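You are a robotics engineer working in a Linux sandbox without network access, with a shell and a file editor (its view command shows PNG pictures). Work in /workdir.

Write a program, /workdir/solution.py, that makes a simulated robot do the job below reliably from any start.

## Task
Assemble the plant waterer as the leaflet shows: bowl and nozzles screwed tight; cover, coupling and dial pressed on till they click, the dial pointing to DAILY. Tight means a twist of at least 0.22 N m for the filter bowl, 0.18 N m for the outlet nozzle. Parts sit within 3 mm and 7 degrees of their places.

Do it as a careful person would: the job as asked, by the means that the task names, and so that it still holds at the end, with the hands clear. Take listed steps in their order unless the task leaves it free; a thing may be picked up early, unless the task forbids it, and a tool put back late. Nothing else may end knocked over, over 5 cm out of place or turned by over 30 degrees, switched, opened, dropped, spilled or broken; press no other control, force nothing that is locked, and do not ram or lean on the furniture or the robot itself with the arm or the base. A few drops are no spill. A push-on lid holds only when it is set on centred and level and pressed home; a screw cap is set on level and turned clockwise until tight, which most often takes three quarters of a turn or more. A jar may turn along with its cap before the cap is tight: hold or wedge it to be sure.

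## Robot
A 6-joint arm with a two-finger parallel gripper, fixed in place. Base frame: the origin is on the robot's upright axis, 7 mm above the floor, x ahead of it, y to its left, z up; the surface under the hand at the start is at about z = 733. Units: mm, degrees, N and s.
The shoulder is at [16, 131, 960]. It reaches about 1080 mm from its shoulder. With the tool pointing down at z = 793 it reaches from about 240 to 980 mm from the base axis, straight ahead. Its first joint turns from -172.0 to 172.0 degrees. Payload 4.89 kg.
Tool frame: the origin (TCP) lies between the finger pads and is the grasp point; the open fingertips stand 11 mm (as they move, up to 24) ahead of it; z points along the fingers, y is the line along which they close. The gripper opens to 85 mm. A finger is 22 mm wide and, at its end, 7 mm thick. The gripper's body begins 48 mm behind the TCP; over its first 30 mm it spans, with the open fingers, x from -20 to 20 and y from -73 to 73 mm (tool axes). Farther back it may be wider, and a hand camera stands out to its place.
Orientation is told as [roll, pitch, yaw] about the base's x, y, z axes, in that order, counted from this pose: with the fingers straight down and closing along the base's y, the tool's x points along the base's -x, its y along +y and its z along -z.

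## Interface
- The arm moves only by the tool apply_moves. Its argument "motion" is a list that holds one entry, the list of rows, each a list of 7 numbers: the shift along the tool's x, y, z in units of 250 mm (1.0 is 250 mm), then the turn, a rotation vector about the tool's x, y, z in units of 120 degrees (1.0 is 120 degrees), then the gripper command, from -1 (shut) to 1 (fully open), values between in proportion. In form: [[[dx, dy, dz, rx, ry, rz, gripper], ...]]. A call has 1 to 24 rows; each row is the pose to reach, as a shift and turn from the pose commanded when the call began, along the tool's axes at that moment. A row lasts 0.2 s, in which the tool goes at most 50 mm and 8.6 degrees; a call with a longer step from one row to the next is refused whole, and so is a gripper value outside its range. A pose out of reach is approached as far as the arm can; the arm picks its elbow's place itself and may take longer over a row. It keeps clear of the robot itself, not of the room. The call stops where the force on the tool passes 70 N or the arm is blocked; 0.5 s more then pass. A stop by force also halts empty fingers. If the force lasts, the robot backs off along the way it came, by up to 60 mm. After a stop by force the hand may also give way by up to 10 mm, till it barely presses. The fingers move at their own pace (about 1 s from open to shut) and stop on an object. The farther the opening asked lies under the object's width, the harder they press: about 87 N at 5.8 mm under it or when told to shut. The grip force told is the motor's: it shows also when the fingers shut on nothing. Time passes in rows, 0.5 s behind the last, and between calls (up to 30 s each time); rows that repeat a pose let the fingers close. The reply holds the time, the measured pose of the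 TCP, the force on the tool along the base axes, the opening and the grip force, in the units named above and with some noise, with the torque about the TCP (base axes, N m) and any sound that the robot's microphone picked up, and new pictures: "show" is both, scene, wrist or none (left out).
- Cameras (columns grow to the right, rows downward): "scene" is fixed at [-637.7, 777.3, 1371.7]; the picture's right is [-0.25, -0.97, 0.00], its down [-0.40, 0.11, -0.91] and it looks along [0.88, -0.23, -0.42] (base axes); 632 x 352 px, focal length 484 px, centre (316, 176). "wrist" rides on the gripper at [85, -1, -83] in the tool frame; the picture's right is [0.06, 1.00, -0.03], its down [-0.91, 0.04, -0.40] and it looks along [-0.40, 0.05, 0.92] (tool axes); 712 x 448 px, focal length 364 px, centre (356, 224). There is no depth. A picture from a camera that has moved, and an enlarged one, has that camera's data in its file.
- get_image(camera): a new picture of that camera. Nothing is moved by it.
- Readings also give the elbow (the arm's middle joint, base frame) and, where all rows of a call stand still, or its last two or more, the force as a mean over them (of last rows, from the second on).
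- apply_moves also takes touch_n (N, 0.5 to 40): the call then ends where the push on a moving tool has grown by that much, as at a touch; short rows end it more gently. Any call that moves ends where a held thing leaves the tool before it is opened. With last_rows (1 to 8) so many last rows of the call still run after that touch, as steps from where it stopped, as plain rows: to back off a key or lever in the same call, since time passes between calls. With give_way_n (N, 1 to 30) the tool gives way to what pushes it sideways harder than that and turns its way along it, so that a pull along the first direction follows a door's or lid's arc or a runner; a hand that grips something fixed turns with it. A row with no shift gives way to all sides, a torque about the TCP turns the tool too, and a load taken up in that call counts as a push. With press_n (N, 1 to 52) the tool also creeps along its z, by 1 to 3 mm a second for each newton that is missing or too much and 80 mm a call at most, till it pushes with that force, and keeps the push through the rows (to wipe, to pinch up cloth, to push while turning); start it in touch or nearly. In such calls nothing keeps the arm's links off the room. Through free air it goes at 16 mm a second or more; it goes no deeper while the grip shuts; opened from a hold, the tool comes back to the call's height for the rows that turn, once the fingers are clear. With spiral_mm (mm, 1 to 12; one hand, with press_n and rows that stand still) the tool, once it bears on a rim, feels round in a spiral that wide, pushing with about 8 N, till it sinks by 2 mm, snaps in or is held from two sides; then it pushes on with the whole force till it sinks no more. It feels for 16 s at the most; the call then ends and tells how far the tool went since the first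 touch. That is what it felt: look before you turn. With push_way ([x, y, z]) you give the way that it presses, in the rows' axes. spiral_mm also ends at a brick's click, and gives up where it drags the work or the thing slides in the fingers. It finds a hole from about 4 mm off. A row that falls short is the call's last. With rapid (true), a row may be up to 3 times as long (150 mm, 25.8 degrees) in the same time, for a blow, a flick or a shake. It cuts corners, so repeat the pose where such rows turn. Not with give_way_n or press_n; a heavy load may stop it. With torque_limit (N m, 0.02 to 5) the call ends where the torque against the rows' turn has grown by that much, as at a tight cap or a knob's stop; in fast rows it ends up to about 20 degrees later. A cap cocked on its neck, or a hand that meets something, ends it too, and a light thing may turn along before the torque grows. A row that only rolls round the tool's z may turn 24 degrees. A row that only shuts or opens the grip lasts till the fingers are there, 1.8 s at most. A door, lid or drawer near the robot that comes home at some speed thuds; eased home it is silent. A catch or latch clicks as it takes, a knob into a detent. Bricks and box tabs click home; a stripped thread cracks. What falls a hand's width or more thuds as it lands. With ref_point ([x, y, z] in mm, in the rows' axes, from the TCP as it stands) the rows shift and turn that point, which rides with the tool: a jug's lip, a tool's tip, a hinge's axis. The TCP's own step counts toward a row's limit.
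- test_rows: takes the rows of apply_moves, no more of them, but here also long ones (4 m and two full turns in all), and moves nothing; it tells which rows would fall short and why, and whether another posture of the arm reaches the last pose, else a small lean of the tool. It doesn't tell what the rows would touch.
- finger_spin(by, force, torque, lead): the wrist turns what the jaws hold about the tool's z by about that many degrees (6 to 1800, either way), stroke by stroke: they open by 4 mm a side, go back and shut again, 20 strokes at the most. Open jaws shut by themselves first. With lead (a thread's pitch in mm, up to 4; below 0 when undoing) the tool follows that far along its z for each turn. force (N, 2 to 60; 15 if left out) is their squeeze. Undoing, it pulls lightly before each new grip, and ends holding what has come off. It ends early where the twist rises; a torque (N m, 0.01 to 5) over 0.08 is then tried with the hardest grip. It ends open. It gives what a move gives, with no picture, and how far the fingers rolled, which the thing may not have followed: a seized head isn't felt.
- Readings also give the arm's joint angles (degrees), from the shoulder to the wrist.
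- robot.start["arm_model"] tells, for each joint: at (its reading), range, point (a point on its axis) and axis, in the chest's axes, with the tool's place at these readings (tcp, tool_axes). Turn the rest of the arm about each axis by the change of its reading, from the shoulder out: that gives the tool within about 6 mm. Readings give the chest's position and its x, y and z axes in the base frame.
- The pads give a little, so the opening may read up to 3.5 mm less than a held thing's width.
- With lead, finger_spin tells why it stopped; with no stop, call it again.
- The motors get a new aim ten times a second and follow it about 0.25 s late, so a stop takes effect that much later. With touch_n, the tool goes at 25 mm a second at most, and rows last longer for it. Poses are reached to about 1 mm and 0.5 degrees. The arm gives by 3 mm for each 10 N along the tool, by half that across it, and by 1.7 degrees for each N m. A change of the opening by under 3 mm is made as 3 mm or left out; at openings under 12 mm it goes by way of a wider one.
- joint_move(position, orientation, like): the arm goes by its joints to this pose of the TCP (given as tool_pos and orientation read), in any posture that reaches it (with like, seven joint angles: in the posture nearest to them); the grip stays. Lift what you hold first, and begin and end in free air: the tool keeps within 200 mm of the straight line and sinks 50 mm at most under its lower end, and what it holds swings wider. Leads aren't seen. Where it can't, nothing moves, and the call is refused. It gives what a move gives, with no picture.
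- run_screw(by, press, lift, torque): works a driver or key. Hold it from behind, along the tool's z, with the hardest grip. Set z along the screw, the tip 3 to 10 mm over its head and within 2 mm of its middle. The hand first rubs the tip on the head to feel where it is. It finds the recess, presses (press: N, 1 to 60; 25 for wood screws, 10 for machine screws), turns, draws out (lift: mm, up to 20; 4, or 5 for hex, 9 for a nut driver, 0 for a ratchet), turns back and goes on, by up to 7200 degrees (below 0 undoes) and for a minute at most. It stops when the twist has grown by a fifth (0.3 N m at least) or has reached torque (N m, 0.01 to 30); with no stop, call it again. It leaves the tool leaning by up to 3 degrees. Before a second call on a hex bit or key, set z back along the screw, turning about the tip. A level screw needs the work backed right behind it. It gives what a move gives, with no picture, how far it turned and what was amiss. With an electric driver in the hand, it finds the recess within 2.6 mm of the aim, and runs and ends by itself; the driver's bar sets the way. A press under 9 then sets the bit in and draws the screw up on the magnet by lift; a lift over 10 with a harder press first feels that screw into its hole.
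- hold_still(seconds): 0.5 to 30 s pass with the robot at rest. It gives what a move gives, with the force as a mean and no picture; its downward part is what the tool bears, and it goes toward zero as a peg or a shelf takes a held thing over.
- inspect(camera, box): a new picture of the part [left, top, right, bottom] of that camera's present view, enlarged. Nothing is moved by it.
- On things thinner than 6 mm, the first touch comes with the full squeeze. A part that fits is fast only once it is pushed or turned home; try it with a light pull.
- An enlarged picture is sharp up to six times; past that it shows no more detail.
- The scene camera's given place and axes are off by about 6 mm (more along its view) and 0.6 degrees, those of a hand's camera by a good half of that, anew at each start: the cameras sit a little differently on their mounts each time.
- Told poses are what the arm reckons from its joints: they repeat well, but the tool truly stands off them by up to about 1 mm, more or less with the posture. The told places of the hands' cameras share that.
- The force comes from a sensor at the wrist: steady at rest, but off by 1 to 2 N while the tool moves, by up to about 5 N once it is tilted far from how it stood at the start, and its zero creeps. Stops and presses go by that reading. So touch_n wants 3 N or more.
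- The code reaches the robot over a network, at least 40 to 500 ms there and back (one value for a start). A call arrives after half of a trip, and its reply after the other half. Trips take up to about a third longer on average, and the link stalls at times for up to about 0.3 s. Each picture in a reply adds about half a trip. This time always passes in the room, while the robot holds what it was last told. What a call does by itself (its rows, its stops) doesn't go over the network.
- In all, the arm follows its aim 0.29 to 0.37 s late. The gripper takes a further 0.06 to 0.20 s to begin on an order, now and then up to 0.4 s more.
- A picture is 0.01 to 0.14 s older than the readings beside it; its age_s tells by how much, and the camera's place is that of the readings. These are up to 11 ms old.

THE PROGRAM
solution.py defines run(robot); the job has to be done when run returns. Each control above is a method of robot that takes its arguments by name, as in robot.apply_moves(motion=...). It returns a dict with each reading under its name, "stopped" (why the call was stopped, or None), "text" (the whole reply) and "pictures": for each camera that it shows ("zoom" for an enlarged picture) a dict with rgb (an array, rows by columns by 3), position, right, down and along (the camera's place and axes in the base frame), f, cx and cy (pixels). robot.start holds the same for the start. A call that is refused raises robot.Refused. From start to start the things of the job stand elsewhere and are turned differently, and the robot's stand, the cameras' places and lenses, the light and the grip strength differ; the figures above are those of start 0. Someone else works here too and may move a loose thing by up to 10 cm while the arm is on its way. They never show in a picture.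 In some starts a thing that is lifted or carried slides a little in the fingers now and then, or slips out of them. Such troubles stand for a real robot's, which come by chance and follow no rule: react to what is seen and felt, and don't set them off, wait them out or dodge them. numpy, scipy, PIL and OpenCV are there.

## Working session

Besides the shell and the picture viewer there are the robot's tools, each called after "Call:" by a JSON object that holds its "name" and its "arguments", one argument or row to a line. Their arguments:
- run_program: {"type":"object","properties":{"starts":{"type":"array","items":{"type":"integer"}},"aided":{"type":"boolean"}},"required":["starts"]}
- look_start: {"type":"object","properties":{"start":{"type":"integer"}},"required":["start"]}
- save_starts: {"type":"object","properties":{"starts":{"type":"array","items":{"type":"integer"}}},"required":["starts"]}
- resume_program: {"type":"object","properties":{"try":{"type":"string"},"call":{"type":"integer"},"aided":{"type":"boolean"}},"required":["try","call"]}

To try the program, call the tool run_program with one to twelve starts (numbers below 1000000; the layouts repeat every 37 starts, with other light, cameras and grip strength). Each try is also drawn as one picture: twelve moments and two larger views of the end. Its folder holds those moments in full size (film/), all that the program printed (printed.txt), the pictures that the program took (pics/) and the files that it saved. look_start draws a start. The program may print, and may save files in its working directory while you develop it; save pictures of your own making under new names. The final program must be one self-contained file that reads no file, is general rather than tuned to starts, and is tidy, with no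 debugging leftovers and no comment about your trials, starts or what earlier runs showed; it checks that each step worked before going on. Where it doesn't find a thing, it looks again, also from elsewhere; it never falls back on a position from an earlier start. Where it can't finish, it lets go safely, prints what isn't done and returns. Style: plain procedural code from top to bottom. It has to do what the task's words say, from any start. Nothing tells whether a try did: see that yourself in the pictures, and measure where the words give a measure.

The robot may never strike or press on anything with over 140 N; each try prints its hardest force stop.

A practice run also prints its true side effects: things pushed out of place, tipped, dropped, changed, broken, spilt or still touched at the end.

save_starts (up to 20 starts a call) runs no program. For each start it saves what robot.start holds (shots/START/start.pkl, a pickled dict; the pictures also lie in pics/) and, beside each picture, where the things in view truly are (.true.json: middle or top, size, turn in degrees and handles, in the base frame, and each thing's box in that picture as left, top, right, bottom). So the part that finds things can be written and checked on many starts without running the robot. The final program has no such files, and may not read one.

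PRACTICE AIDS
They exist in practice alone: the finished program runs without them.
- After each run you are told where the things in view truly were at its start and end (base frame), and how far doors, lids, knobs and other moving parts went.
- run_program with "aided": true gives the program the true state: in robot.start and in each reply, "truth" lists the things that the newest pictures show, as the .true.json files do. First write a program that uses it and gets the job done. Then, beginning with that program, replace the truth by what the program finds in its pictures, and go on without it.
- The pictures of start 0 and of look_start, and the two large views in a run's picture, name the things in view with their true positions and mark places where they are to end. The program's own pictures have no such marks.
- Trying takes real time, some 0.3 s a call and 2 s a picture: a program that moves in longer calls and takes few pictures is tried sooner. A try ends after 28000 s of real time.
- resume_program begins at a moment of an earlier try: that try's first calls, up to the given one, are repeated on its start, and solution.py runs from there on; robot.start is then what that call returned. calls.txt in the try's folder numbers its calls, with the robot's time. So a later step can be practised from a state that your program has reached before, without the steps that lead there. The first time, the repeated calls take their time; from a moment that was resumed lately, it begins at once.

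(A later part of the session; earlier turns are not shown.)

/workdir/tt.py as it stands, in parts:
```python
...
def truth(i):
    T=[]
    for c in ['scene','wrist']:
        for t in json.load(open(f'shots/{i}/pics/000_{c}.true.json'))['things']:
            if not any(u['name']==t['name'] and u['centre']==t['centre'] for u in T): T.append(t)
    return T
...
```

```bash
cd /workdir && cat src/d_body.py; cat dev.py res.py lg.sh mk.sh t_plan.py src/x5.py src/x6.py src/x_base.py sb.py
```

```text
# ---------------------------------------------------------------- the waterer's body and the camera's mount

def rectangle(xs, ys, z, count):
    points = [(xs[0], ys[0], z), (xs[1], ys[0], z), (xs[1], ys[1], z), (xs[0], ys[1], z)]
    return np.vstack([line(points[k], points[k - 1], count) for k in range(4)])


@cache
def body_edges(rough):
    """The holes and stud tops of the body; for a rough fit also its outline, battery box and colour marks."""
    rounds = [(x, 52.2, 5.5) for x in OUTLETS] + [(x, 70, 7.5) for x in BATTERY_HOLES]
    rounds += [(DIAL_X, 40, 9.05), (DIAL_X, 50.2, 3), (FILTER_X, 61.2, 7.5), (INLET_X, 65.2, 6)]
    edges = [circle(np.array([x, 0, z]), radius, 24) for x, z, radius in rounds]
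    if rough:
        edges += [rectangle((-27.5, 27.5), (-15, 15), 70, 8), rectangle(BODY_X, (-35, 35), 37, 24)]
        edges += [rectangle((x - 14.5, x + 14.5), (-30, -21), 38, 4) for x in OUTLETS]
    return np.vstack(edges)


def pad_edges(width):
    """The edges of the light strips on the finger pads that face the camera."""
    near, far = tip_length(width) - 8, tip_length(width) - 37.7
    edges = []
    for side in (-1, 1):
        inner, outer = side * (width / 2 + 1.57), side * (width / 2 + 6.68)
        edges += [line((11, y, near), (11, y, far), 40) for y in (inner, outer)]
        edges += [line((11, inner, far), (11, outer, far), 30)]
    return np.vstack(edges)


def moved_edges(edges, origin, axes, scale=1.0):
    return np.hstack([origin + scale * edges[:, :3] @ axes.T, edges[:, 3:] @ axes.T])


def body_outline(numbers, view, rough=False):
    """numbers: the body's origin, heading and scale, then the error of the camera's mount."""
    if hasattr(view, "pads"):
        edges, distance = view.pads, 115
    else:
        edges = moved_edges(body_edges(rough), numbers[:3], turn(UP, numbers[3]), numbers[4])
        distance = (numbers[2] + 55 - view.told_eye[2]) / view.told_axes[2, 2]
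    pixels, normals = edge_pixels(view, edges, numbers[5:])
    return pixels, normals, np.ones(len(pixels), bool), view.focal / distance


def rough_body_outline(numbers, view):
    return body_outline(numbers, view, rough=True)


def green_bar(view):
    """The middle, heading and length of the longest green bar in a view."""
    image = cv2.GaussianBlur(view.image, (0, 0), 1) + 8
    rows, columns = np.indices(image.shape[:2])
    spots = on_level(view, np.stack([columns, rows], axis=-1), ROUGH_TABLE_Z + 38)
    away = np.linalg.norm(spots[..., :2] - arm.pos[:2], axis=-1)
    red, green, blue = np.moveaxis(np.log(image / np.median(image[away < max(250, away.min() + 50)], axis=0)), 2, 0)
    mask = (green - (red + blue) / 2 > 0.08) & (green - red > 0.1) & (green > -1.1) & (away < 650)
    count, labels, stats, _ = cv2.connectedComponentsWithStats(mask.astype(np.uint8))
    best = (None, 0.0, 0.0)
    for label in np.flatnonzero(stats[1:, 4] > 300) + 1:
        middle, (a, b), angle = cv2.minAreaRect(spots[labels == label][:, :2].astype(np.float32))
        if max(a, b) > max(best[2], 1.8 * min(a, b)) and 45 < min(a, b) < 125:
            best = (at_height(middle, ROUGH_TABLE_Z + 38), angle + 90 * (a < b), max(a, b))
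    return best


def look_from_above(point, ray):
    """A view from as high as the arm gets, for use while the table's things are not known."""
    for distance in (430, 400, 370, 340):
        pos, rot = viewpoint(point, ray, distance)
        if joints_for(pos, rot) is not None:
            break
    move(within_reach(pos, rot), rot)
    return take_view()


def find_body():
    """The body's origin, heading and scale, roughly, and the view that shows it."""
    under = at_height(arm.pos, ROUGH_TABLE_Z + 38)
    hints = sorted((green_bar(make_view(p)) for p in arm.robot.start["pictures"].values()), key=lambda bar: -bar[2])
    places = [bar[0] for bar in hints if bar[2]] + [under] + [turn(UP, a) @ under for a in (-25, 25, -50, 50)]
    for place in places:
        for _ in range(3):
            view = look_from_above(place, slanted(heading(place), 12))
            place, yaw, length = green_bar(view)
            if place is None:
                break
            if not 380 < length < 520:
                continue
            fits = []
            for way in (yaw, yaw + 180):
                scale = length / (BODY_X[1] - BODY_X[0])
                origin = place - scale * (np.mean(BODY_X) * level(way) + 37 * UP)
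                fits.append(fit_edges(rough_body_outline, [*origin, way, scale, *[0] * 6],
                                      [8, 8, 10, 2, 0.03, *[0.003] * 6], [view], (8, 6, 4, 2)))
            numbers, share = max(fits, key=lambda fit: fit[1])
            if share > 0.65:
                return numbers, view
    raise Setback("the waterer's body is not to be seen")


def measure_body():
    """Measures the body and the error of the camera's mount together, from all round."""
    numbers, first = find_body()
    doubt = np.array([8, 8, 10, 2, 0.03, 3, 3, 5, 0.3, 0.3, 0.3])
    along, middle = numbers[3], numbers[:3] + 40 * UP + 65 * level(numbers[3])
    facing = min((along + 90, along - 90), key=lambda yaw: abs(wrapped(yaw - heading(middle))))
    wide = [first, look_from_above(middle, slanted(facing + 50, 25))]
    numbers, _ = fit_edges(rough_body_outline, numbers, doubt * ([1] * 5 + [0.01] * 6), wide, (6, 4, 2))
    pads = []
    for opening in (14, 41):
        set_opening(opening)
        pads.append(take_view(arm.pos + 5 * arm.rot[:, 2], 45 + opening / 2))
        pads[-1].pads = moved_edges(pad_edges(arm.width), arm.pos, arm.rot)
    set_opening(85)
    close, upright = [], []
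    for x, yaw, lean in ((15, 0, 15), (15, 0, 0), (15, 0, -25), (15, 55, 0), (15, 120, 0), (15, 75, -25),
                         (15, -55, 0), (15, -120, 0), (15, -75, -25), (-95, -70, 0), (-95, 70, 0),
                         (188, 40, 0), (188, -40, 0)):
        point = numbers[:3] + numbers[4] * (x * level(numbers[3]) + 52 * UP)
        pos, rot = viewpoint(point, slanted(facing + yaw, 18.3 - lean), 215, facing + yaw)
        if joints_for(pos, rot) is None:
            continue
        move(pos, rot)
        close.append(take_view(point, 115))
        upright += close[-1:] * (lean == 0)
        numbers, _ = fit_edges(rough_body_outline, numbers, doubt, wide + close, (6, 3, 1.5))
    numbers, _ = fit_edges(body_outline, numbers, doubt, close + pads, (1.2, 0.8, 0.5))
    numbers, share = fit_edges(body_outline, numbers, doubt * ([1] * 5 + [0.001] * 6), upright, (0.6, 0.5))
    if share < 0.6:
        raise Setback("the waterer's body could not be measured")
    arm.eye_error = numbers[5:]
    hand_shape.cache_clear()
    place_body(numbers[:3], numbers[3], numbers[4])


def place_body(origin, yaw, scale):
    axes = turn(UP, yaw)
    world.origin, world.axes, world.scale, world.table = origin, axes, scale, origin[2]
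    world.body = [
        block(origin, axes, (-170, 310), (-50, 50), (0, 12), scale, "wood"),
        block(origin, axes, BODY_X, (-35, 35), (12, 38), scale, "green"),
        block(origin, axes, (-31, 31), (-19, 19), (38, 56), scale),
        block(origin, axes, (-27.5, 27.5), (-15.5, 15.5), (56, 70), scale),
        post(origin, axes, INLET_X, 12, (38, 43), scale), post(origin, axes, INLET_X, 7.5, (43, 65), scale),
        post(origin, axes, FILTER_X, 15.5, (38, 50), scale), post(origin, axes, FILTER_X, 9, (50, 61), scale),
        post(origin, axes, DIAL_X, 9, (38, 40), scale), post(origin, axes, DIAL_X, 4, (40, 50), scale),
        *(post(origin, axes, x, 8.5, (38, 52), scale) for x in OUTLETS)]


def on_body(x, y, z):
    return world.origin + world.scale * world.axes @ [x, y, z]
import pickle,glob,sys,time,json,re
import numpy as np
np.set_printoptions(precision=2,suppress=True,linewidth=170)
for f in sorted(glob.glob('/workdir/src/[a-w]_*.py')): exec(compile(open(f).read(),f,'exec'))
def boot(i): set_up_arm(SimpleNamespace(start=pickle.load(open(f'/workdir/shots/{i}/start.pkl','rb'))))
def V(f):
    p=pickle.load(open(f,'rb')); arm.width=p.get('width') or 0; arm.pos=p['tool_p']; arm.rot=p['tool_R']; v=make_view(p); v.tool=(p['tool_p'],p['tool_R']); v.name=f.split('/')[-1][:-4]; return v
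def draw(v,px=None,col=(0,255,255),im=None):
    if im is None: im=np.ascontiguousarray(v.image[:,:,::-1].astype(np.uint8))
    if px is not None:
        for p in px:
            if np.all(np.abs(p)<5000): cv2.circle(im,tuple(int(x) for x in np.round(p*16)),16,col,-1,cv2.LINE_AA,4)
    return im
def grid(ims,cols,out='/workdir/v/a.png',sc=1):
    ims=[cv2.resize(i,None,fx=sc,fy=sc,interpolation=cv2.INTER_AREA) for i in ims]
    H=max(i.shape[0] for i in ims);W=max(i.shape[1] for i in ims)
    M=np.zeros((H*((len(ims)+cols-1)//cols),W*cols,3),np.uint8)
    for k,i in enumerate(ims): M[k//cols*H:k//cols*H+i.shape[0],k%cols*W:k%cols*W+i.shape[1]]=i
    cv2.imwrite(out,M)
from tt import truth
def load_world(f):
    p=pickle.load(open(f,'rb')); vars(world).clear(); vars(world).update(p['world']); arm.eye_error=p['eye_error']; hand_shape.cache_clear(); return p
def survey_views(i):
    boot(i); fs=sorted(glob.glob(f'/workdir/runs/007_start{i}/v*.pkl'))[-6:]
    load_world(fs[-1]); place_body(world.origin,heading(world.axes[:,0]),world.scale); return [V(f) for f in fs]
def to_body(p): return world.axes.T@(np.array(p)-world.origin)
NAMES={'filter seal':'seal','filter screen':'screen','filter bowl':'bowl','timer battery':'battery','battery cover':'cover','outlet nozzle':'nozzle'}
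def short(n):
    for k in KINDS:
        if k in n and not (k=='battery' and 'cover' in n): return k
def axes_for(z,yaw=0): return swing(UP,z)@turn(UP,yaw)
def true_parts(T):
    out=[]
    for t in T:
        n=short(t['name'])
        if not n: continue
        c=np.array(t['centre'],float); h=KINDS[n].height*world.scale/2
        zs=[UP] if t['tilt']<20 else [-UP] if t['tilt']>160 else [level(t['yaw']),-level(t['yaw'])]
        out.append([make_part(n,c-h*z,axes_for(z,t['yaw'])) for z in zs])
    return out
def show_part(v,p,im=None,col=(0,255,255)):
    eye=camera(v)[0]; e,s=part_edges(p.name,p.axes.T@(eye-p.pos)/world.scale)
    return draw(v,project(v,moved_edges(e,p.pos,p.axes,world.scale)[s,:3]),col,im)
def crop(v,im,p,r=45,size=260):
    c=project(v,p.centre); z=v.focal/((p.centre-camera(v)[0])@v.told_axes[:,2]); k=size/(2*r*z)
    return cv2.warpAffine(im,np.array([[k,0,size/2-k*c[0]],[0,k,size/2-k*c[1]]]),(size,size),flags=cv2.INTER_AREA)
def log(*a): print(*a)
# res.py rundir view [file with _run]  -> builds solution.py for resume_program
import sys,pickle,base64,zlib,os
from types import SimpleNamespace
p=pickle.load(open(f'runs/{sys.argv[1]}/v{int(sys.argv[2]):03}.pkl','rb'))
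w=pickle.load(open(f'runs/{sys.argv[1]}/v{int(os.environ.get("W",sys.argv[2])):03}.pkl','rb'))
d=dict(world=w['world'],arm=p['arm'],call=p.get('call',0)+int(os.environ.get('OFF',0)),n=int(sys.argv[2]))
open('/tmp/state.py','w').write('\n_STATE='+repr(base64.b64encode(zlib.compress(pickle.dumps(d))))+'\n')
os.system('sh mk.sh /tmp/state.py '+' '.join(sys.argv[3:])); print('call',d['call'])
# lg.sh run : only the unusual lines
for d in runs/$1*; do echo "-- $d"; python - $d <<'P'
import sys,re
L=open(sys.argv[1]+'/log.txt').read().split('\n'); name=''
for l in L:
    m=re.search(r'examine (.*) m(0\.\d+) sh(\d\.\d+)',l); show=False
    if m: name=m[1]; show=float(m[2])<.5 or float(m[3])<.62
    if re.search('SETBACK|SLID|TIPPED|spiral|push|touched|lift|END|False|neighbour|NOTE',l): show=True
    m=re.search(r'survey (\d+) of (\d+)',l)
    if m and m[1]!=m[2]: show=True
    m=re.search(r'(seat|load).*sh(\d\.\d+)/',l)
    if m and float(m[2])<.6: show=True
    m=re.search(r'pre .*sh(\d\.\d+)',l)
    if m and float(m[1])<.55: show=True
    m=re.search(r'seat \[(.*)\] (\S+) (\S+)',l)
    if m and (max(abs(float(x)) for x in m[1].split())>1.3 or float(m[2])>2 or (name=='dial' and float(m[3])>2)): show=True
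    m=re.search(r'down \[(.*)\]',l)
    if m and abs(float(m[1].split()[2]))>1.5: show=True
    if show: print(name[:9].replace(' ','_'),re.sub(' +',' ',l)[:125])
P
done
cd /workdir; cat src/[a-w]_*.py src/x_log.py "$@" > solution.py; python -c "import solution"
exec(open('dev.py').read())
GT=pickle.load(open('gt.pkl','rb'))
for i in map(int,sys.argv[1:]):
    vs=survey_views(i); world.fitted=[]; grasps_of.cache_clear()
    F=pickle.load(open(f'/tmp/found{i}.pkl','rb'))
    world.loose=[make_part(*F[0])]
    for g in GT[i]:
        p=make_part(*g); f=min([make_part(*f) for f in F if f[0]==g[0]],key=lambda f:np.linalg.norm(f.centre-p.centre))
        world.loose.append(f if np.linalg.norm(f.centre-p.centre)<3 else p)
    world.scenery=find_scenery(vs); print('START',i)
    for st in leaflet_steps():
        part=max([p for p in world.loose if p.name==st.name],key=lambda p:p.axes[:,2]@st.axes[:,2]); t=time.time()
        try: two_viewpoints(part); s=''
        except Setback: s='NOVIEW'
        t1=time.time()-t
        pl=final_grasp(part,st); k='direct'
        if not pl: pl=standing_grasp(part); k='stand'
        if not pl:
            pl=laying_grasp(part,True); k='lay'
            if pl:
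                part=replace_loose(part,make_part(part.name,*pl[1])); p2=standing_grasp(part); k+=' ('+(p2[0].info if p2 else 'THEN NONE')+')'
        if len(sys.argv)==2 or not pl or s or k[0]=='l' or sum(map(float,re.search(r' c(\S+)',pl[0].info)[1].split('+')))>(18 if st.name=='seal' else 11): print(' ',st.name,s,k,pl[0].info if pl else 'NONE',to_body(part.centre).round(),f't{t1:.1f} {time.time()-t:.1f}')
        replace_loose(part); world.fitted.append(make_part(st.name,st.pos,st.axes))
def _run(robot):
    restore(robot); n=len(world.steps); world.steps=leaflet_steps()[-n:]; world.resumed=True
    world.loose=[make_part(p.name,p.pos,p.axes) for p in world.loose]
    assemble()
def side(point,yaw,slant,span,dist=170):
    for d in (dist,dist+40,dist+80):
      for roll in (0,90,-90,180):
        pose=viewpoint(point,slanted(yaw,slant),d,yaw+roll)
        if min(room_at(*pose,arm.width,obstacles()))>8 and pose[0][2]>world.table+45 and plan_way(*pose):
            travel(*pose); take_view(point,span); log('side',yaw,slant,d,roll); return
    log('no side',yaw,slant)
def _run(robot):
    restore(robot); world.steps=leaflet_steps()[:3]; world.resumed=world.stop=True
    world.loose=[make_part(p.name,p.pos,p.axes) for p in world.loose]
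    seal=[p for p in world.loose if p.name=='seal'][0]; rack=[p for p in world.loose if p.name=='rack'][0]
    rot=min((hand_down(heading(rack.axes[:,0])+f) for f in (90,-90)),key=lambda r:abs(wrist_roll(seal.pos,r)))
    w=42*world.scale; pos=seal.pos+UP*(tip_length(w)-5)
    set_opening(w+10); travel(pos+40*UP,rot); settle(pos,rot,UP*22); log(feel_by(-40*UP,step=2.5))
    for sq in (4,8,12,16,20):
        set_opening(w-sq); set_opening(w-sq); a=(round(w-arm.width,1),arm.grip,arm.force); take_view(seal.centre,70)
        r=move(pos+4*UP,step=2); log(sq,*a,'|',round(w-arm.width,1),arm.grip,r['stopped']); take_view(seal.centre,70)
        r=move(pos,step=2)
    set_opening(w+8); set_opening(w-10); r=move(pos+40*UP,step=6); log(round(w-arm.width,1),arm.grip,r['stopped']); take_view(seal.centre+20*UP,90)
    take_reading(robot.hold_still(seconds=10)); take_view(seal.centre+20*UP,90)
import pickle, os
import numpy as np
import cv2
from scipy.spatial.transform import Rotation as Rot
R0=np.diag([-1.,1.,-1.])
class S: pass
def unit(v):
    v=np.asarray(v,float); return v/np.linalg.norm(v)
def rot(axis,deg): return Rot.from_rotvec(unit(axis)*np.radians(deg)).as_matrix()
def note(r):
    S.r=r
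    if 'tool_pos' in r:
        S.p=np.array(r['tool_pos'],float); S.R=Rot.from_euler('xyz',r['orientation'],degrees=True).as_matrix()@R0
    return r
def begin(robot):
    S.robot=robot; note(robot.start); S.g=1.0; S.n=0
def rows_to(p,R,g,step=45,astep=8):
    d=S.R.T@(np.array(p,float)-S.p); w=np.degrees(Rot.from_matrix(S.R.T@R).as_rotvec())
    n=max(1,int(np.ceil(max(np.linalg.norm(d)/step,np.linalg.norm(w)/astep))))
    return [list(d*k/n/250)+list(w*k/n/120)+[g] for k in range(1,n+1)]
def go(p,R=None,width=None,step=45,astep=8,**kw):
    if R is None: R=S.R
    if width is not None: S.g=width/42.5-1
    while True:
        rows=rows_to(p,R,S.g,step,astep)
        r=note(S.robot.apply_moves(motion=[[[float(x) for x in q] for q in rows[:24]]],**kw))
        if len(rows)<=24 or r['stopped']: return r
def keep(name,pic):
    pic=dict(pic); pic['tool_p']=S.p; pic['tool_R']=S.R; pic['width']=S.r.get('gripper_width')
    pickle.dump(pic,open(f'{name}.pkl','wb')); cv2.imwrite(f'{name}.png',pic['rgb'][:,:,::-1])
    return pic
def snap(name,cam='wrist'):
    r=S.robot.get_image(camera=cam); return keep(name,r['pictures'][cam])
def zoom(name,box,cam='wrist'):
    r=S.robot.inspect(camera=cam,box=[int(b) for b in box]); return keep(name,r['pictures']['zoom'])
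def proj(pic,P):
    d=np.asarray(P,float)-pic['position']; z=d@pic['along']
    return np.stack([pic['cx']+pic['f']*(d@pic['right'])/z,pic['cy']+pic['f']*(d@pic['down'])/z],-1)
def Rdown(yaw,pitch=0): return rot([0,0,1],yaw)@rot([0,1,0],pitch)@R0
def cam_tool():
    st=S.robot.start; w=st['pictures']['wrist']
    R=Rot.from_euler('xyz',st['orientation'],degrees=True).as_matrix()@R0
    return R.T@(w['position']-np.array(st['tool_pos'])), R.T@np.stack([w['right'],w['down'],w['along']],1), w['f']
def cur_cam():
    c,A,f=cam_tool(); A=S.R@A
    return dict(position=S.p+S.R@c,right=A[:,0],down=A[:,1],along=A[:,2],f=f,cx=356.,cy=224.)
def aim(P,yaw,pitch,dist,v=200):
    c,A,f=cam_tool(); R=Rdown(yaw,pitch)
    d=unit(R@A@np.array([0,(v-224)/f,1]))
    return go(np.array(P)-d*dist-R@c,R)
def zat(name,P,w):
    cam=cur_cam(); u,v=proj(cam,P); z=(np.array(P)-cam['position'])@cam['along']
    h=max(w*cam['f']/z,712/6)/2
    u=np.clip(u,h,712-h); v=np.clip(v,h*.63,448-h*.63)
    return zoom(name,[u-h,v-h*.629,u+h,v+h*.629])
# sb.py run cols size n...  : brightened centre crops
exec(open('dev.py').read())
r='runs/'+sys.argv[1]; ims=[]; S=int(sys.argv[3])
for n in sys.argv[4:]:
    p=pickle.load(open(f'{r}/v{int(n):03}.pkl','rb')); im=p['rgb'][:,:,::-1].astype(np.float32)
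    h,w=im.shape[:2]; im=im[:,(w-h)//2:(w+h)//2]
    im=np.clip(255*(im/160)**0.55,0,255).astype(np.uint8); im=cv2.resize(im,(S,S),interpolation=cv2.INTER_CUBIC)
    cv2.putText(im,n,(5,25),0,.8,(0,255,255),2); ims.append(im)
grid(ims,int(sys.argv[2]))
```

```bash
cd /workdir && ls runs | tail -20; cat runs/020*/log.txt; for i in 0 1 2 3 4 5 6 7 8 9 10 11; do echo "-- $i"; sed -n 2,7p runs/018_start$i/log.txt | cut -c1-170; done
```

```text
012_start0
013_start0
014_start0
015_start0
016_start0
017_start0
018_start0
018_start1
018_start10
018_start11
018_start2
018_start3
018_start4
018_start5
018_start6
018_start7
018_start8
018_start9
019_start2
020_start2
31c75 False
32c79 4 3.0 1.3 [-0.7 -0.1 0.5] | 3.0 1.1 None
34c85 8 7.5 3.2 [-0.7 -0.2 -0.3] | 7.5 3.4 None
36c91 12 10.7 6.1 [-1.0 0.8 0.7] | 11.0 6.2 None
38c97 16 13.9 9.4 [-0.9 -0.5 0.9] | 13.9 10.4 None
40c103 20 16.1 17.3 [-0.6 0.4 2.8] | 16.1 17.0 None
41c108 9.1 3.9 None
43c111 END wall 45 cpu 1
-- 0
31c70 examine seal m0.82 sh0.92 [0.1 -0.8 0.7] z 18.8 tilt 0
32c74 pick lean0 hold4 low1.0 play15 c11.6+2.1+0.0 roll0 pre [0.3 0.1 -0.0] sh0.87
32c76   grip w-6.3 f0 err [-0.5 0.2 -0.2] F [-0.8 -0.7 5.0] s0.3
32c78 SETBACK the fingers have missed the seal
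42c105 survey 17 of 17
46c113 examine seal m0.83 sh0.94 [0.0 -0.5 0.5] z 18.6 tilt 0
-- 1
31c68 examine seal m0.77 sh0.94 [0.7 0.3 0.4] z 18.0 tilt 0
32c72 pick lean0 hold4 low1.0 play14 c12.0+10.5+0.0 roll0 pre [0.5 0.1 0.0] sh0.89
32c74   grip w-5.7 f0 err [0.3 0.1 -0.1] F [-0.9 -3.0 7.8] s0.2
32c76 SETBACK the fingers have missed the seal
42c101 survey 17 of 17
46c109 examine seal m0.77 sh0.90 [1.3 0.2 0.4] z 18.0 tilt 0
-- 2
31c69 examine seal m0.85 sh0.94 [-0.1 0.3 0.7] z 18.8 tilt 0
32c73 pick lean0 hold4 low1.0 play15 c11.7+1.4+0.0 roll-0 pre [0.2 0.1 -0.0] sh0.93
32c75   grip w-6.2 f0 err [-0.1 0.1 0.2] F [-2.0 -1.4 5.9] s0.2
32c77 SETBACK the fingers have missed the seal
42c102 survey 16 of 17
42c102 SETBACK the seal is not to be seen
-- 3
31c70 examine seal m0.85 sh0.96 [-0.0 0.6 0.8] z 18.2 tilt 0
32c74 pick lean0 hold4 low1.0 play14 c12.0+2.9+0.0 roll0 pre [0.1 0.2 -0.0] sh0.92
32c77   grip w-6.1 f0 err [-0.4 -0.5 -0.0] F [0.0 -0.6 -0.2] s0.2
32c79 SETBACK the fingers have missed the seal
42c108 survey 17 of 17
46c116 examine seal m0.47 sh0.49 [-4.4 0.9 11.7] z 17.3 tilt 0
-- 4
31c68 examine seal m0.80 sh0.90 [0.6 0.1 0.6] z 17.8 tilt 0
32c72 pick lean0 hold4 low1.0 play14 c12.2+1.4+0.0 roll-0 pre [-0.1 -0.1 -0.0] sh0.91
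32c78   grip w-6.6 f0 err [-0.7 -0.4 0.3] F [-0.1 -1.5 3.5] s0.6
32c80 SETBACK the fingers have missed the seal
42c105 survey 17 of 17
46c113 examine seal m0.45 sh0.62 [-2.9 1.7 10.1] z 15.7 tilt 0
-- 5
31c69 examine seal m0.85 sh0.95 [0.4 0.2 0.8] z 18.7 tilt 0
32c73 pick lean0 hold4 low1.0 play15 c11.7+1.5+0.0 roll0 pre [-0.1 -0.0 -0.0] sh0.91
32c77   grip w-0.3 f38 err [0.2 0.2 0.4] F [0.3 -0.4 3.1] s0.2
33c94   centre [0.2 0.3 1.4] 43.152316003779184
34c105   centre [0.6 0.0 1.4] 42.33036712751673
35c113   seal [0.1 -0.1 11.4] 36.1 s0.5
-- 6
31c69 examine seal m0.83 sh0.91 [0.7 -0.0 0.7] z 18.5 tilt 0
32c73 pick lean0 hold4 low1.0 play15 c11.8+2.1+0.0 roll0 pre [0.2 -0.0 -0.0] sh0.84
32c76   grip w-5.9 f0 err [0.5 0.3 -0.8] F [-0.2 -0.2 5.7] s0.2
32c78 SETBACK the fingers have missed the seal
42c103 survey 17 of 17
46c111 examine seal m0.84 sh0.90 [0.7 -0.0 0.5] z 18.2 tilt 0
-- 7
32c71 examine seal m0.82 sh0.92 [-0.1 -0.3 0.3] z 17.5 tilt 0
33c75 pick lean0 hold4 low1.0 play14 c12.3+3.7+0.0 roll0 pre [-0.1 -0.2 -0.0] sh0.87
33c77   grip w-0.3 f15 err [0.6 -0.4 0.5] F [0.6 -0.2 3.3] s0.1
34c90   centre [0.1 -0.0 0.4] 42.82448428044377
35c101   centre [0.0 -0.2 0.6] 43.14891219165925
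36c107   seal [1.6 0.3 5.6] 36.0 s0.3
-- 8
31c69 examine seal m0.78 sh0.91 [-0.7 -0.8 0.6] z 17.8 tilt 0
35c77 examine battery m0.72 sh0.95 [-0.4 -0.8 -1.2] z 4.5 tilt 180
39c85 examine blue dripper m0.83 sh0.97 [-0.7 -0.9 0.1] z 0.1 tilt 0
40c89 pick lean20 hold7 low4.4 play4 c6.1+0.0+0.0 roll0 pre [-0.3 -0.1 0.0] sh0.94
40c92   grip w-0.2 f31 err [-0.0 0.0 1.1] F [-0.2 0.9 0.6] s0.2
41c96   load [0.3 -0.0 0.6] [-0.0 -1.9 0.0] sh0.97/0.97 f32  
-- 9
32c70 examine seal m0.82 sh0.89 [0.5 0.2 0.1] z 18.5 tilt 0
33c74 pick lean0 hold4 low1.1 play15 c11.5+1.3+0.0 roll0 pre [0.1 0.0 0.0] sh0.87
33c76   grip w0.1 f29 err [-0.4 0.2 0.2] F [-0.8 0.3 3.0] s0.2
34c89   centre [-0.2 -0.3 1.2] 42.62678151177593
35c99   centre [-0.1 -0.1 1.2] 42.62678151177593
36c105   seal [-0.2 -0.2 7.0] 35.4 s0.2
-- 10
31c69 examine seal m0.82 sh0.93 [-0.1 0.7 0.5] z 17.7 tilt 0
32c73 pick lean0 hold4 low1.0 play14 c12.2+2.7+0.0 roll-0 pre [0.1 0.3 -0.0] sh0.94
32c75   grip w-6.3 f1 err [0.7 -0.0 0.1] F [-0.3 -1.5 6.6] s0.3
32c77 SETBACK the fingers have missed the seal
42c103 survey 17 of 17
46c111 examine seal m0.80 sh0.92 [0.2 0.5 0.6] z 17.7 tilt 0
-- 11
31c66 examine seal m0.77 sh0.90 [-0.3 -0.9 0.5] z 17.8 tilt 0
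32c70 pick lean0 hold4 low1.0 play14 c12.2+2.1+0.0 roll-0 pre [0.1 0.0 -0.0] sh0.88
32c73   grip w-6.7 f0 err [0.6 -0.0 -0.4] F [0.8 -0.9 4.6] s0.3
32c75 SETBACK the fingers have missed the seal
42c100 survey 17 of 17
46c108 examine seal m0.78 sh0.90 [0.1 -0.2 0.5] z 17.9 tilt 0
```

```bash
cd /workdir && for i in 5 7 9; do echo "-- $i"; grep -E "examine|put|home|click|push|spiral" runs/018_start$i/log.txt | awk '/examine/{n=$3; next} {print n, $0}' | grep -v -E "^(nozzle|red|yellow|white)" | sed 's/  */ /g' | cut -c1-100 | head -24; done; grep -h "press_n" runs/018_start9/trace.txt | tail -9 | cut -c1-330
```

```text
-- 5
screen 43c151 put s0.3 [-0.2 -0.0 -0.4] [0.2 -0.3 0.8]
screen 44c152 home True [-0.2 -0.0 -0.4]
bowl 58c208 put s0.1 [-0.1 -0.1 7.8] [-0.3 -0.5 0.3]
bowl 59c211 home True [1.1 -0.6 2.5]
battery 67c242 put s0.2 [-0.2 -0.5 0.4] [-0.1 -0.6 1.0]
battery 68c243 home True [-0.2 -0.5 0.4]
battery 76c276 put s0.7 [0.0 -0.2 1.5] [-0.8 -0.1 1.8]
battery 77c277 home True [0.0 -0.2 1.5]
cover 85c311 put s0.6 [0.5 0.2 1.9] [-0.8 -0.5 1.9]
cover 86c313 click True [-11.0 -2.9 17.7]
cover 86c314 home True [-0.2 0.1 0.7]
blue 100c368 put s0.3 [0.2 0.4 0.6] [-0.2 -0.4 1.1]
blue 101c369 home True [0.2 0.4 0.6]
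dial 250c911 put s0.3 [0.3 0.1 1.7] [0.7 -0.3 0.4]
dial 251c916 click True [-10.7 -9.7 52.1]
dial 251c917 home True [0.1 0.1 0.6]
coupling 271c1000 put s0.1 [0.1 0.2 1.2] [0.9 -0.2 1.1]
coupling 272c1005 click True [-7.5 -12.3 51.6]
coupling 272c1006 home True [0.2 0.2 -0.1]
-- 7
screen 44c149 put s0.7 [0.0 -0.2 5.8] [0.9 -0.3 0.3]
screen 45c151 push 10 5.300024797351625
screen 45c152 push 25 -11.998966092538126
screen 45c153 push 2 -11.998966092538126
screen 45c153 home True [-0.2 0.2 -12.0]
bowl 59c212 put s0.7 [-0.2 1.2 13.3] [0.4 -0.5 0.1]
bowl 60c214 spiral [1.9 -2.9 8.4] [1.1 -0.2 1.5]
bowl 60c215 spiral [1.0 -1.0 6.1] [1.3 -1.0 8.6]
bowl 60c217 home True [0.6 -0.2 2.2]
battery 68c247 put s0.2 [0.2 0.2 0.5] [0.4 -0.5 0.6]
battery 69c248 home True [0.2 0.2 0.5]
battery 77c280 put s0.2 [-0.4 -0.5 -0.4] [0.7 -0.6 0.2]
battery 78c281 home True [-0.4 -0.5 -0.4]
cover 86c314 put s0.1 [0.2 -0.1 1.4] [-0.1 -0.7 1.0]
cover 87c317 click True [-4.9 -5.3 26.9]
cover 87c318 home True [-0.0 -0.2 -2.3]
blue 95c349 put s0.3 [0.2 -0.0 -0.5] [0.7 -0.8 0.9]
blue 96c350 home True [0.2 -0.0 -0.5]
dial 191c713 put s0.1 [-0.1 0.3 1.8] [0.8 -1.0 1.0]
dial 192c719 click False [-10.6 -8.8 51.9]
dial 192c720 home False [-0.0 0.1 -4.2]
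dial 210c776 put s0.2 [-0.3 0.2 1.5] [0.7 -1.2 1.0]
dial 211c782 click False [-9.8 -8.1 51.8]
dial 211c783 home False [0.1 0.1 -4.6]
-- 9
screen 44c140 put s0.3 [0.3 0.4 0.1] [-0.1 0.2 1.2]
screen 45c141 home True [0.3 0.4 0.1]
bowl 74c241 put s0.5 [0.0 0.0 8.6] [-1.1 -0.2 1.2]
bowl 75c244 home True [0.3 0.7 3.8]
battery 83c275 put s0.2 [-0.1 0.4 0.7] [-0.5 -0.2 0.6]
battery 84c276 home True [-0.1 0.4 0.7]
battery 92c307 put s0.5 [-0.3 0.8 30.0] [-0.6 0.1 0.4]
battery 93c309 spiral [-0.3 -1.0 0.4] [0.4 0.9 1.1]
battery 93c309 home True [-0.3 -1.0 0.4]
cover 101c338 put s0.3 [0.0 0.2 2.5] [-0.4 -0.2 1.2]
cover 102c343 click True [-10.9 -9.7 50.2]
cover 102c344 home True [0.4 -0.4 -22.3]
blue 110c376 put s0.5 [0.1 -0.0 -0.1] [0.3 -0.8 1.3]
blue 111c377 home True [0.1 -0.0 -0.1]
dial 218c791 put s0.5 [0.4 0.4 2.0] [0.3 0.6 1.1]
dial 219c794 click True [-7.5 -3.3 26.0]
dial 219c795 home True [0.2 -0.1 -4.2]
coupling 233c855 put s0.2 [0.1 0.5 0.8] [-0.1 0.7 0.9]
coupling 234c859 click True [-8.0 -7.1 41.0]
coupling 234c860 home True [0.0 0.4 -10.9]
343 apply_moves {'press_n': 52, 'push_way': [-0.005235963831419579, 0.0017453044413689102, 0.9999847691815925]} 8 [618.9, 434.0, 811.5] [0.3, 0.2, 129.7] [-10.9, -9.7, 50.2] [-0.3, 0.48, 0.0] 36.8 29.9 mean force: [-9.89, -7.39, 42.65] | heard: snap
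344 apply_moves {'press_n': 2, 'push_way': [-0.003490651415223732, -0.00523593193213612, 0.9999801999887293]} 8 [618.8, 434.0, 807.0] [0.3, 0.2, 129.7] [-0.8, -2.8, 0.5] [-0.01, -0.08, -0.03] 36.8 31.4 mean force: [-3.09, -3.87, 7.86]
793 apply_moves {'press_n': 15, 'push_way': [-0.0, -0.0, 1.0]} 8 [655.8, 390.0, 803.1] [-0.1, 0.0, 126.3] [-3.5, -1.1, 15.0] [-0.13, 0.13, 0.02] 29.6 28.0 mean force: [-2.97, -0.9, 13.24]
794 apply_moves {'press_n': 30, 'push_way': [-1.0842021724855044e-19, 0.001745328365898309, 0.9999984769132878]} 8 [655.6, 389.6, 797.2] [-0.2, 0.0, 126.2] [-7.5, -3.3, 26.0] [-0.15, 0.17, -0.03] 29.6 28.6 mean force: [-7.0, -3.12, 24.71] | heard: snap
795 apply_moves {'press_n': 2, 'push_way': [-2.168404344971009e-19, 0.003490651415223732, 0.9999939076577904]} 8 [655.6, 389.5, 797.1] [-0.1, 0.0, 126.2] [-0.5, -0.2, 3.1] [-0.02, -0.06, -0.01] 29.6 28.5 mean force: [-1.58, -0.61, 5.29]
857 apply_moves {'press_n': 15, 'push_way': [0.003490651415223733, 0.005235931932136122, 0.9999801999887296]} 8 [532.8, 537.9, 807.4] [-0.1, -0.2, -49.8] [-3.7, -2.5, 15.0] [-0.08, -0.06, 0.01] 28.9 27.5 mean force: [-3.16, -2.03, 13.29]
858 apply_moves {'press_n': 30, 'push_way': [0.003490651415223732, 0.0017453177327606355, 0.9999923845803571]} 8 [532.8, 537.9, 807.3] [0.0, -0.2, -49.8] [-6.9, -5.0, 29.5] [-0.18, 0.06, 0.01] 28.9 27.8 mean force: [-6.5, -4.8, 27.62]
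859 apply_moves {'press_n': 42, 'push_way': [0.0034906514152237326, -0.0, 0.9999939076577905]} 8 [532.6, 537.7, 795.9] [0.0, 0.1, -49.9] [-8.0, -7.1, 41.0] [-0.25, 0.2, 0.07] 28.9 26.6 mean force: [-7.03, -5.77, 34.49] | heard: snap
860 apply_moves {'press_n': 2, 'push_way': [-0.0017453283658983086, -0.0, 0.9999984769132877]} 8 [532.6, 537.7, 795.9] [-0.1, 0.1, -49.9] [0.0, 0.4, 0.6] [-0.07, -0.15, 0.07] 28.9 26.5 mean force: [-0.85, -0.82, 7.42]
```

```bash
cd /workdir && sed -n 113,121p runs/018_start5/trace.txt | sed -E "s/, 'push_way': \[[^]]*\]//" | cut -c1-200; grep finger_spin runs/018_start7/trace.txt | head -3 | cut -c1-420; grep -E "seat|spin" runs/018_start7/log.txt | cut -c1-110 | head -8
```

```text
113 apply_moves {'touch_n': 4.0} 16 [475.3, 620.2, 810.7] [0.0, 0.0, 85.9] [-0.1, -0.3, 0.4] [0.04, -0.01, 0.02] 35.1 0.1 stopped in row 11: the force on the tool changed by as much as was asked; the 
114 apply_moves {'press_n': 12} 8 [475.9, 620.5, 804.2] [0.0, -0.1, 85.9] [-1.2, -1.7, 8.7] [0.0, 0.04, 0.01] 35.1 0.8 mean force: [-0.46, -0.6, 7.56]
115 apply_moves {'press_n': 25} 8 [475.7, 620.3, 800.3] [0.1, -0.5, 86.0] [-3.0, -4.3, 24.8] [-0.05, 0.27, -0.01] 34.0 3.6 mean force: [-2.92, -3.81, 22.14]
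116 apply_moves  8 [474.6, 619.6, 808.7] [0.1, -0.2, 86.0] [-0.1, -0.2, 0.3] [0.03, -0.01, -0.02] 35.9 0.1 stopped in row 6: the held thing left the tool; the commanded pose is now the measured one
117 apply_moves  3 [474.4, 619.3, 825.3] [0.1, -0.2, 86.0] [0.0, -0.6, 0.1] [0.08, -0.02, -0.01] 35.9 0.0 mean force: [-0.07, -0.64, 0.16]
118 apply_moves  15 [475.9, 620.7, 825.5] [0.0, -0.2, -4.6] [0.4, -0.4, 0.0] [0.06, 0.04, -0.01] 35.9 0.0 mean force: [-0.17, -0.3, 0.1]
119 apply_moves  3 [475.9, 620.7, 825.5] [0.0, -0.2, -4.6] [-0.1, -0.5, 0.0] [0.07, -0.02, -0.01] 35.9 0.0 mean force: [-0.18, -0.38, 0.04]
120 apply_moves  5 [474.7, 620.4, 825.5] [0.0, -0.2, -4.6] [0.0, -0.2, 0.1] [0.04, 0.0, 0.0] 35.9 0.1 
121 apply_moves  5 [474.8, 620.3, 825.6] [0.0, -0.2, -4.6] [-0.2, -0.3, 0.2] [0.03, -0.03, 0.01] 35.9 0.1 
216 finger_spin {'by': 900, 'force': 20, 'torque': 0.33, 'lead': 2}  [404.0, 545.8, 837.0] [-0.1, -0.1, -40.7] [0.4, -0.6, 0.5] [0.09, 0.1, 0.0] 56.8 0.0 mean force: [0.47, -0.55, 0.33] | fingers rolled: 900.0 | strokes: 6
217 finger_spin {'by': 900, 'force': 20, 'torque': 0.33, 'lead': 2}  [404.2, 545.9, 836.7] [-0.1, -0.5, 11.5] [0.5, -0.2, 0.6] [0.03, 0.11, -0.01] 56.4 0.0 mean force: [0.48, -0.37, 0.46] | fingers rolled: 183.0 | strokes: 3 | stopped: the twist at the wrist rose to the torque asked for
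506 finger_spin {'by': 900, 'force': 20, 'torque': 0.27, 'lead': 2}  [534.4, 435.2, 805.5] [0.4, -0.3, -25.1] [0.6, -0.3, 0.3] [0.05, 0.13, -0.01] 36.0 0.1 mean force: [0.61, -0.38, 0.23] | fingers rolled: 900.0 | strokes: 6
38c123   seat [1.0 -1.0 0.3] 0.0 0.0 sh0.60/0.60
47c161   seat [-0.4 0.0 -0.8] 0.0 0.0 sh0.93/0.93
60c216   spin [-0.1 -0.3 2.5] None mean force: [0.47, -0.55, 0.33] | fingers rolled: 900.0 | strokes: 6
60c217   spin [0.6 -0.2 2.2] 'the twist at the wrist rose to the torque asked for' mean force: [0.48, -0.37, 0
62c225   seat [-0.0 -0.1 1.1] 0.0 0.0 sh0.73/0.73
71c256   seat [0.1 0.5 0.4] 0.0 0.0 sh0.94/0.94
80c289   seat [0.0 -0.2 -0.5] 0.0 0.0 sh0.91/0.91
89c326   seat [0.0 -0.0 0.3] 0.0 0.0 sh0.98/0.98
```

```bash
cd /workdir && cat tt.py | head -20; python - <<'P'
from tt import truth
from collections import defaultdict
D=defaultdict(list)
for i in range(12):
    for t in truth(i):
        if 'tilt' in t: D[t['name'].rstrip(' 0123456789')].append(round(t['tilt']))
for k,v in D.items(): print(k,v)
P
```

```text
import json,sys
def truth(i):
    T=[]
    for c in ['scene','wrist']:
        for t in json.load(open(f'shots/{i}/pics/000_{c}.true.json'))['things']:
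            if not any(u['name']==t['name'] and u['centre']==t['centre'] for u in T): T.append(t)
    return T
if __name__=='__main__':
    from collections import defaultdict
    D=defaultdict(list)
    for i in range(int(sys.argv[1])):
        for t in truth(i): D[t['name']].append((i,t))
    for n in D:
        print(n)
        print('   '+' | '.join(f"{i}:{[int(x) for x in t['size']]} t{t['tilt']}" for i,t in D[n]))
filter seal [0, 0, 0, 0, 0, 0, 0, 0, 0, 0, 0, 0]
filter screen [0, 0, 0, 0, 0, 0, 0, 0, 0, 0, 0, 0]
timer battery [0, 180, 0, 180, 0, 180, 0, 180, 0, 180, 0, 180, 0, 180, 0, 180, 0, 180, 0, 180, 0, 180, 0, 180]
blue dripper [0, 0, 0, 0, 0, 0, 0, 0, 0, 0, 0, 0]
red dripper [0, 0, 0, 0, 0, 0, 0, 0, 0, 0, 0, 0]
yellow dripper [0, 0, 0, 0, 0, 0, 0, 0, 0, 0, 0, 0]
white dripper [0, 0, 0, 0, 0, 0, 0, 0, 0, 0, 0, 0]
filter bowl [90, 90, 90, 90, 90, 90, 90, 90, 90, 90, 90, 90]
battery cover [0, 0, 0, 0, 0, 0, 0, 0, 0, 0, 0, 0]
timer dial [0, 0, 0, 0, 0, 0, 0, 0, 0, 0, 0]
hose coupling [90, 90, 90, 90, 90, 90, 90, 90, 90, 90, 90, 90]
outlet nozzle [90, 90, 90, 90, 90, 90, 90, 90, 90, 90, 90, 90, 90, 90, 90, 90, 90, 90, 90, 90, 90, 90, 90, 90, 90, 90, 90, 90, 90, 90, 90, 90, 90, 90, 90, 90, 90, 90, 85, 90, 90, 90, 90, 90, 90, 90, 90, 90]
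parts block [0]
```

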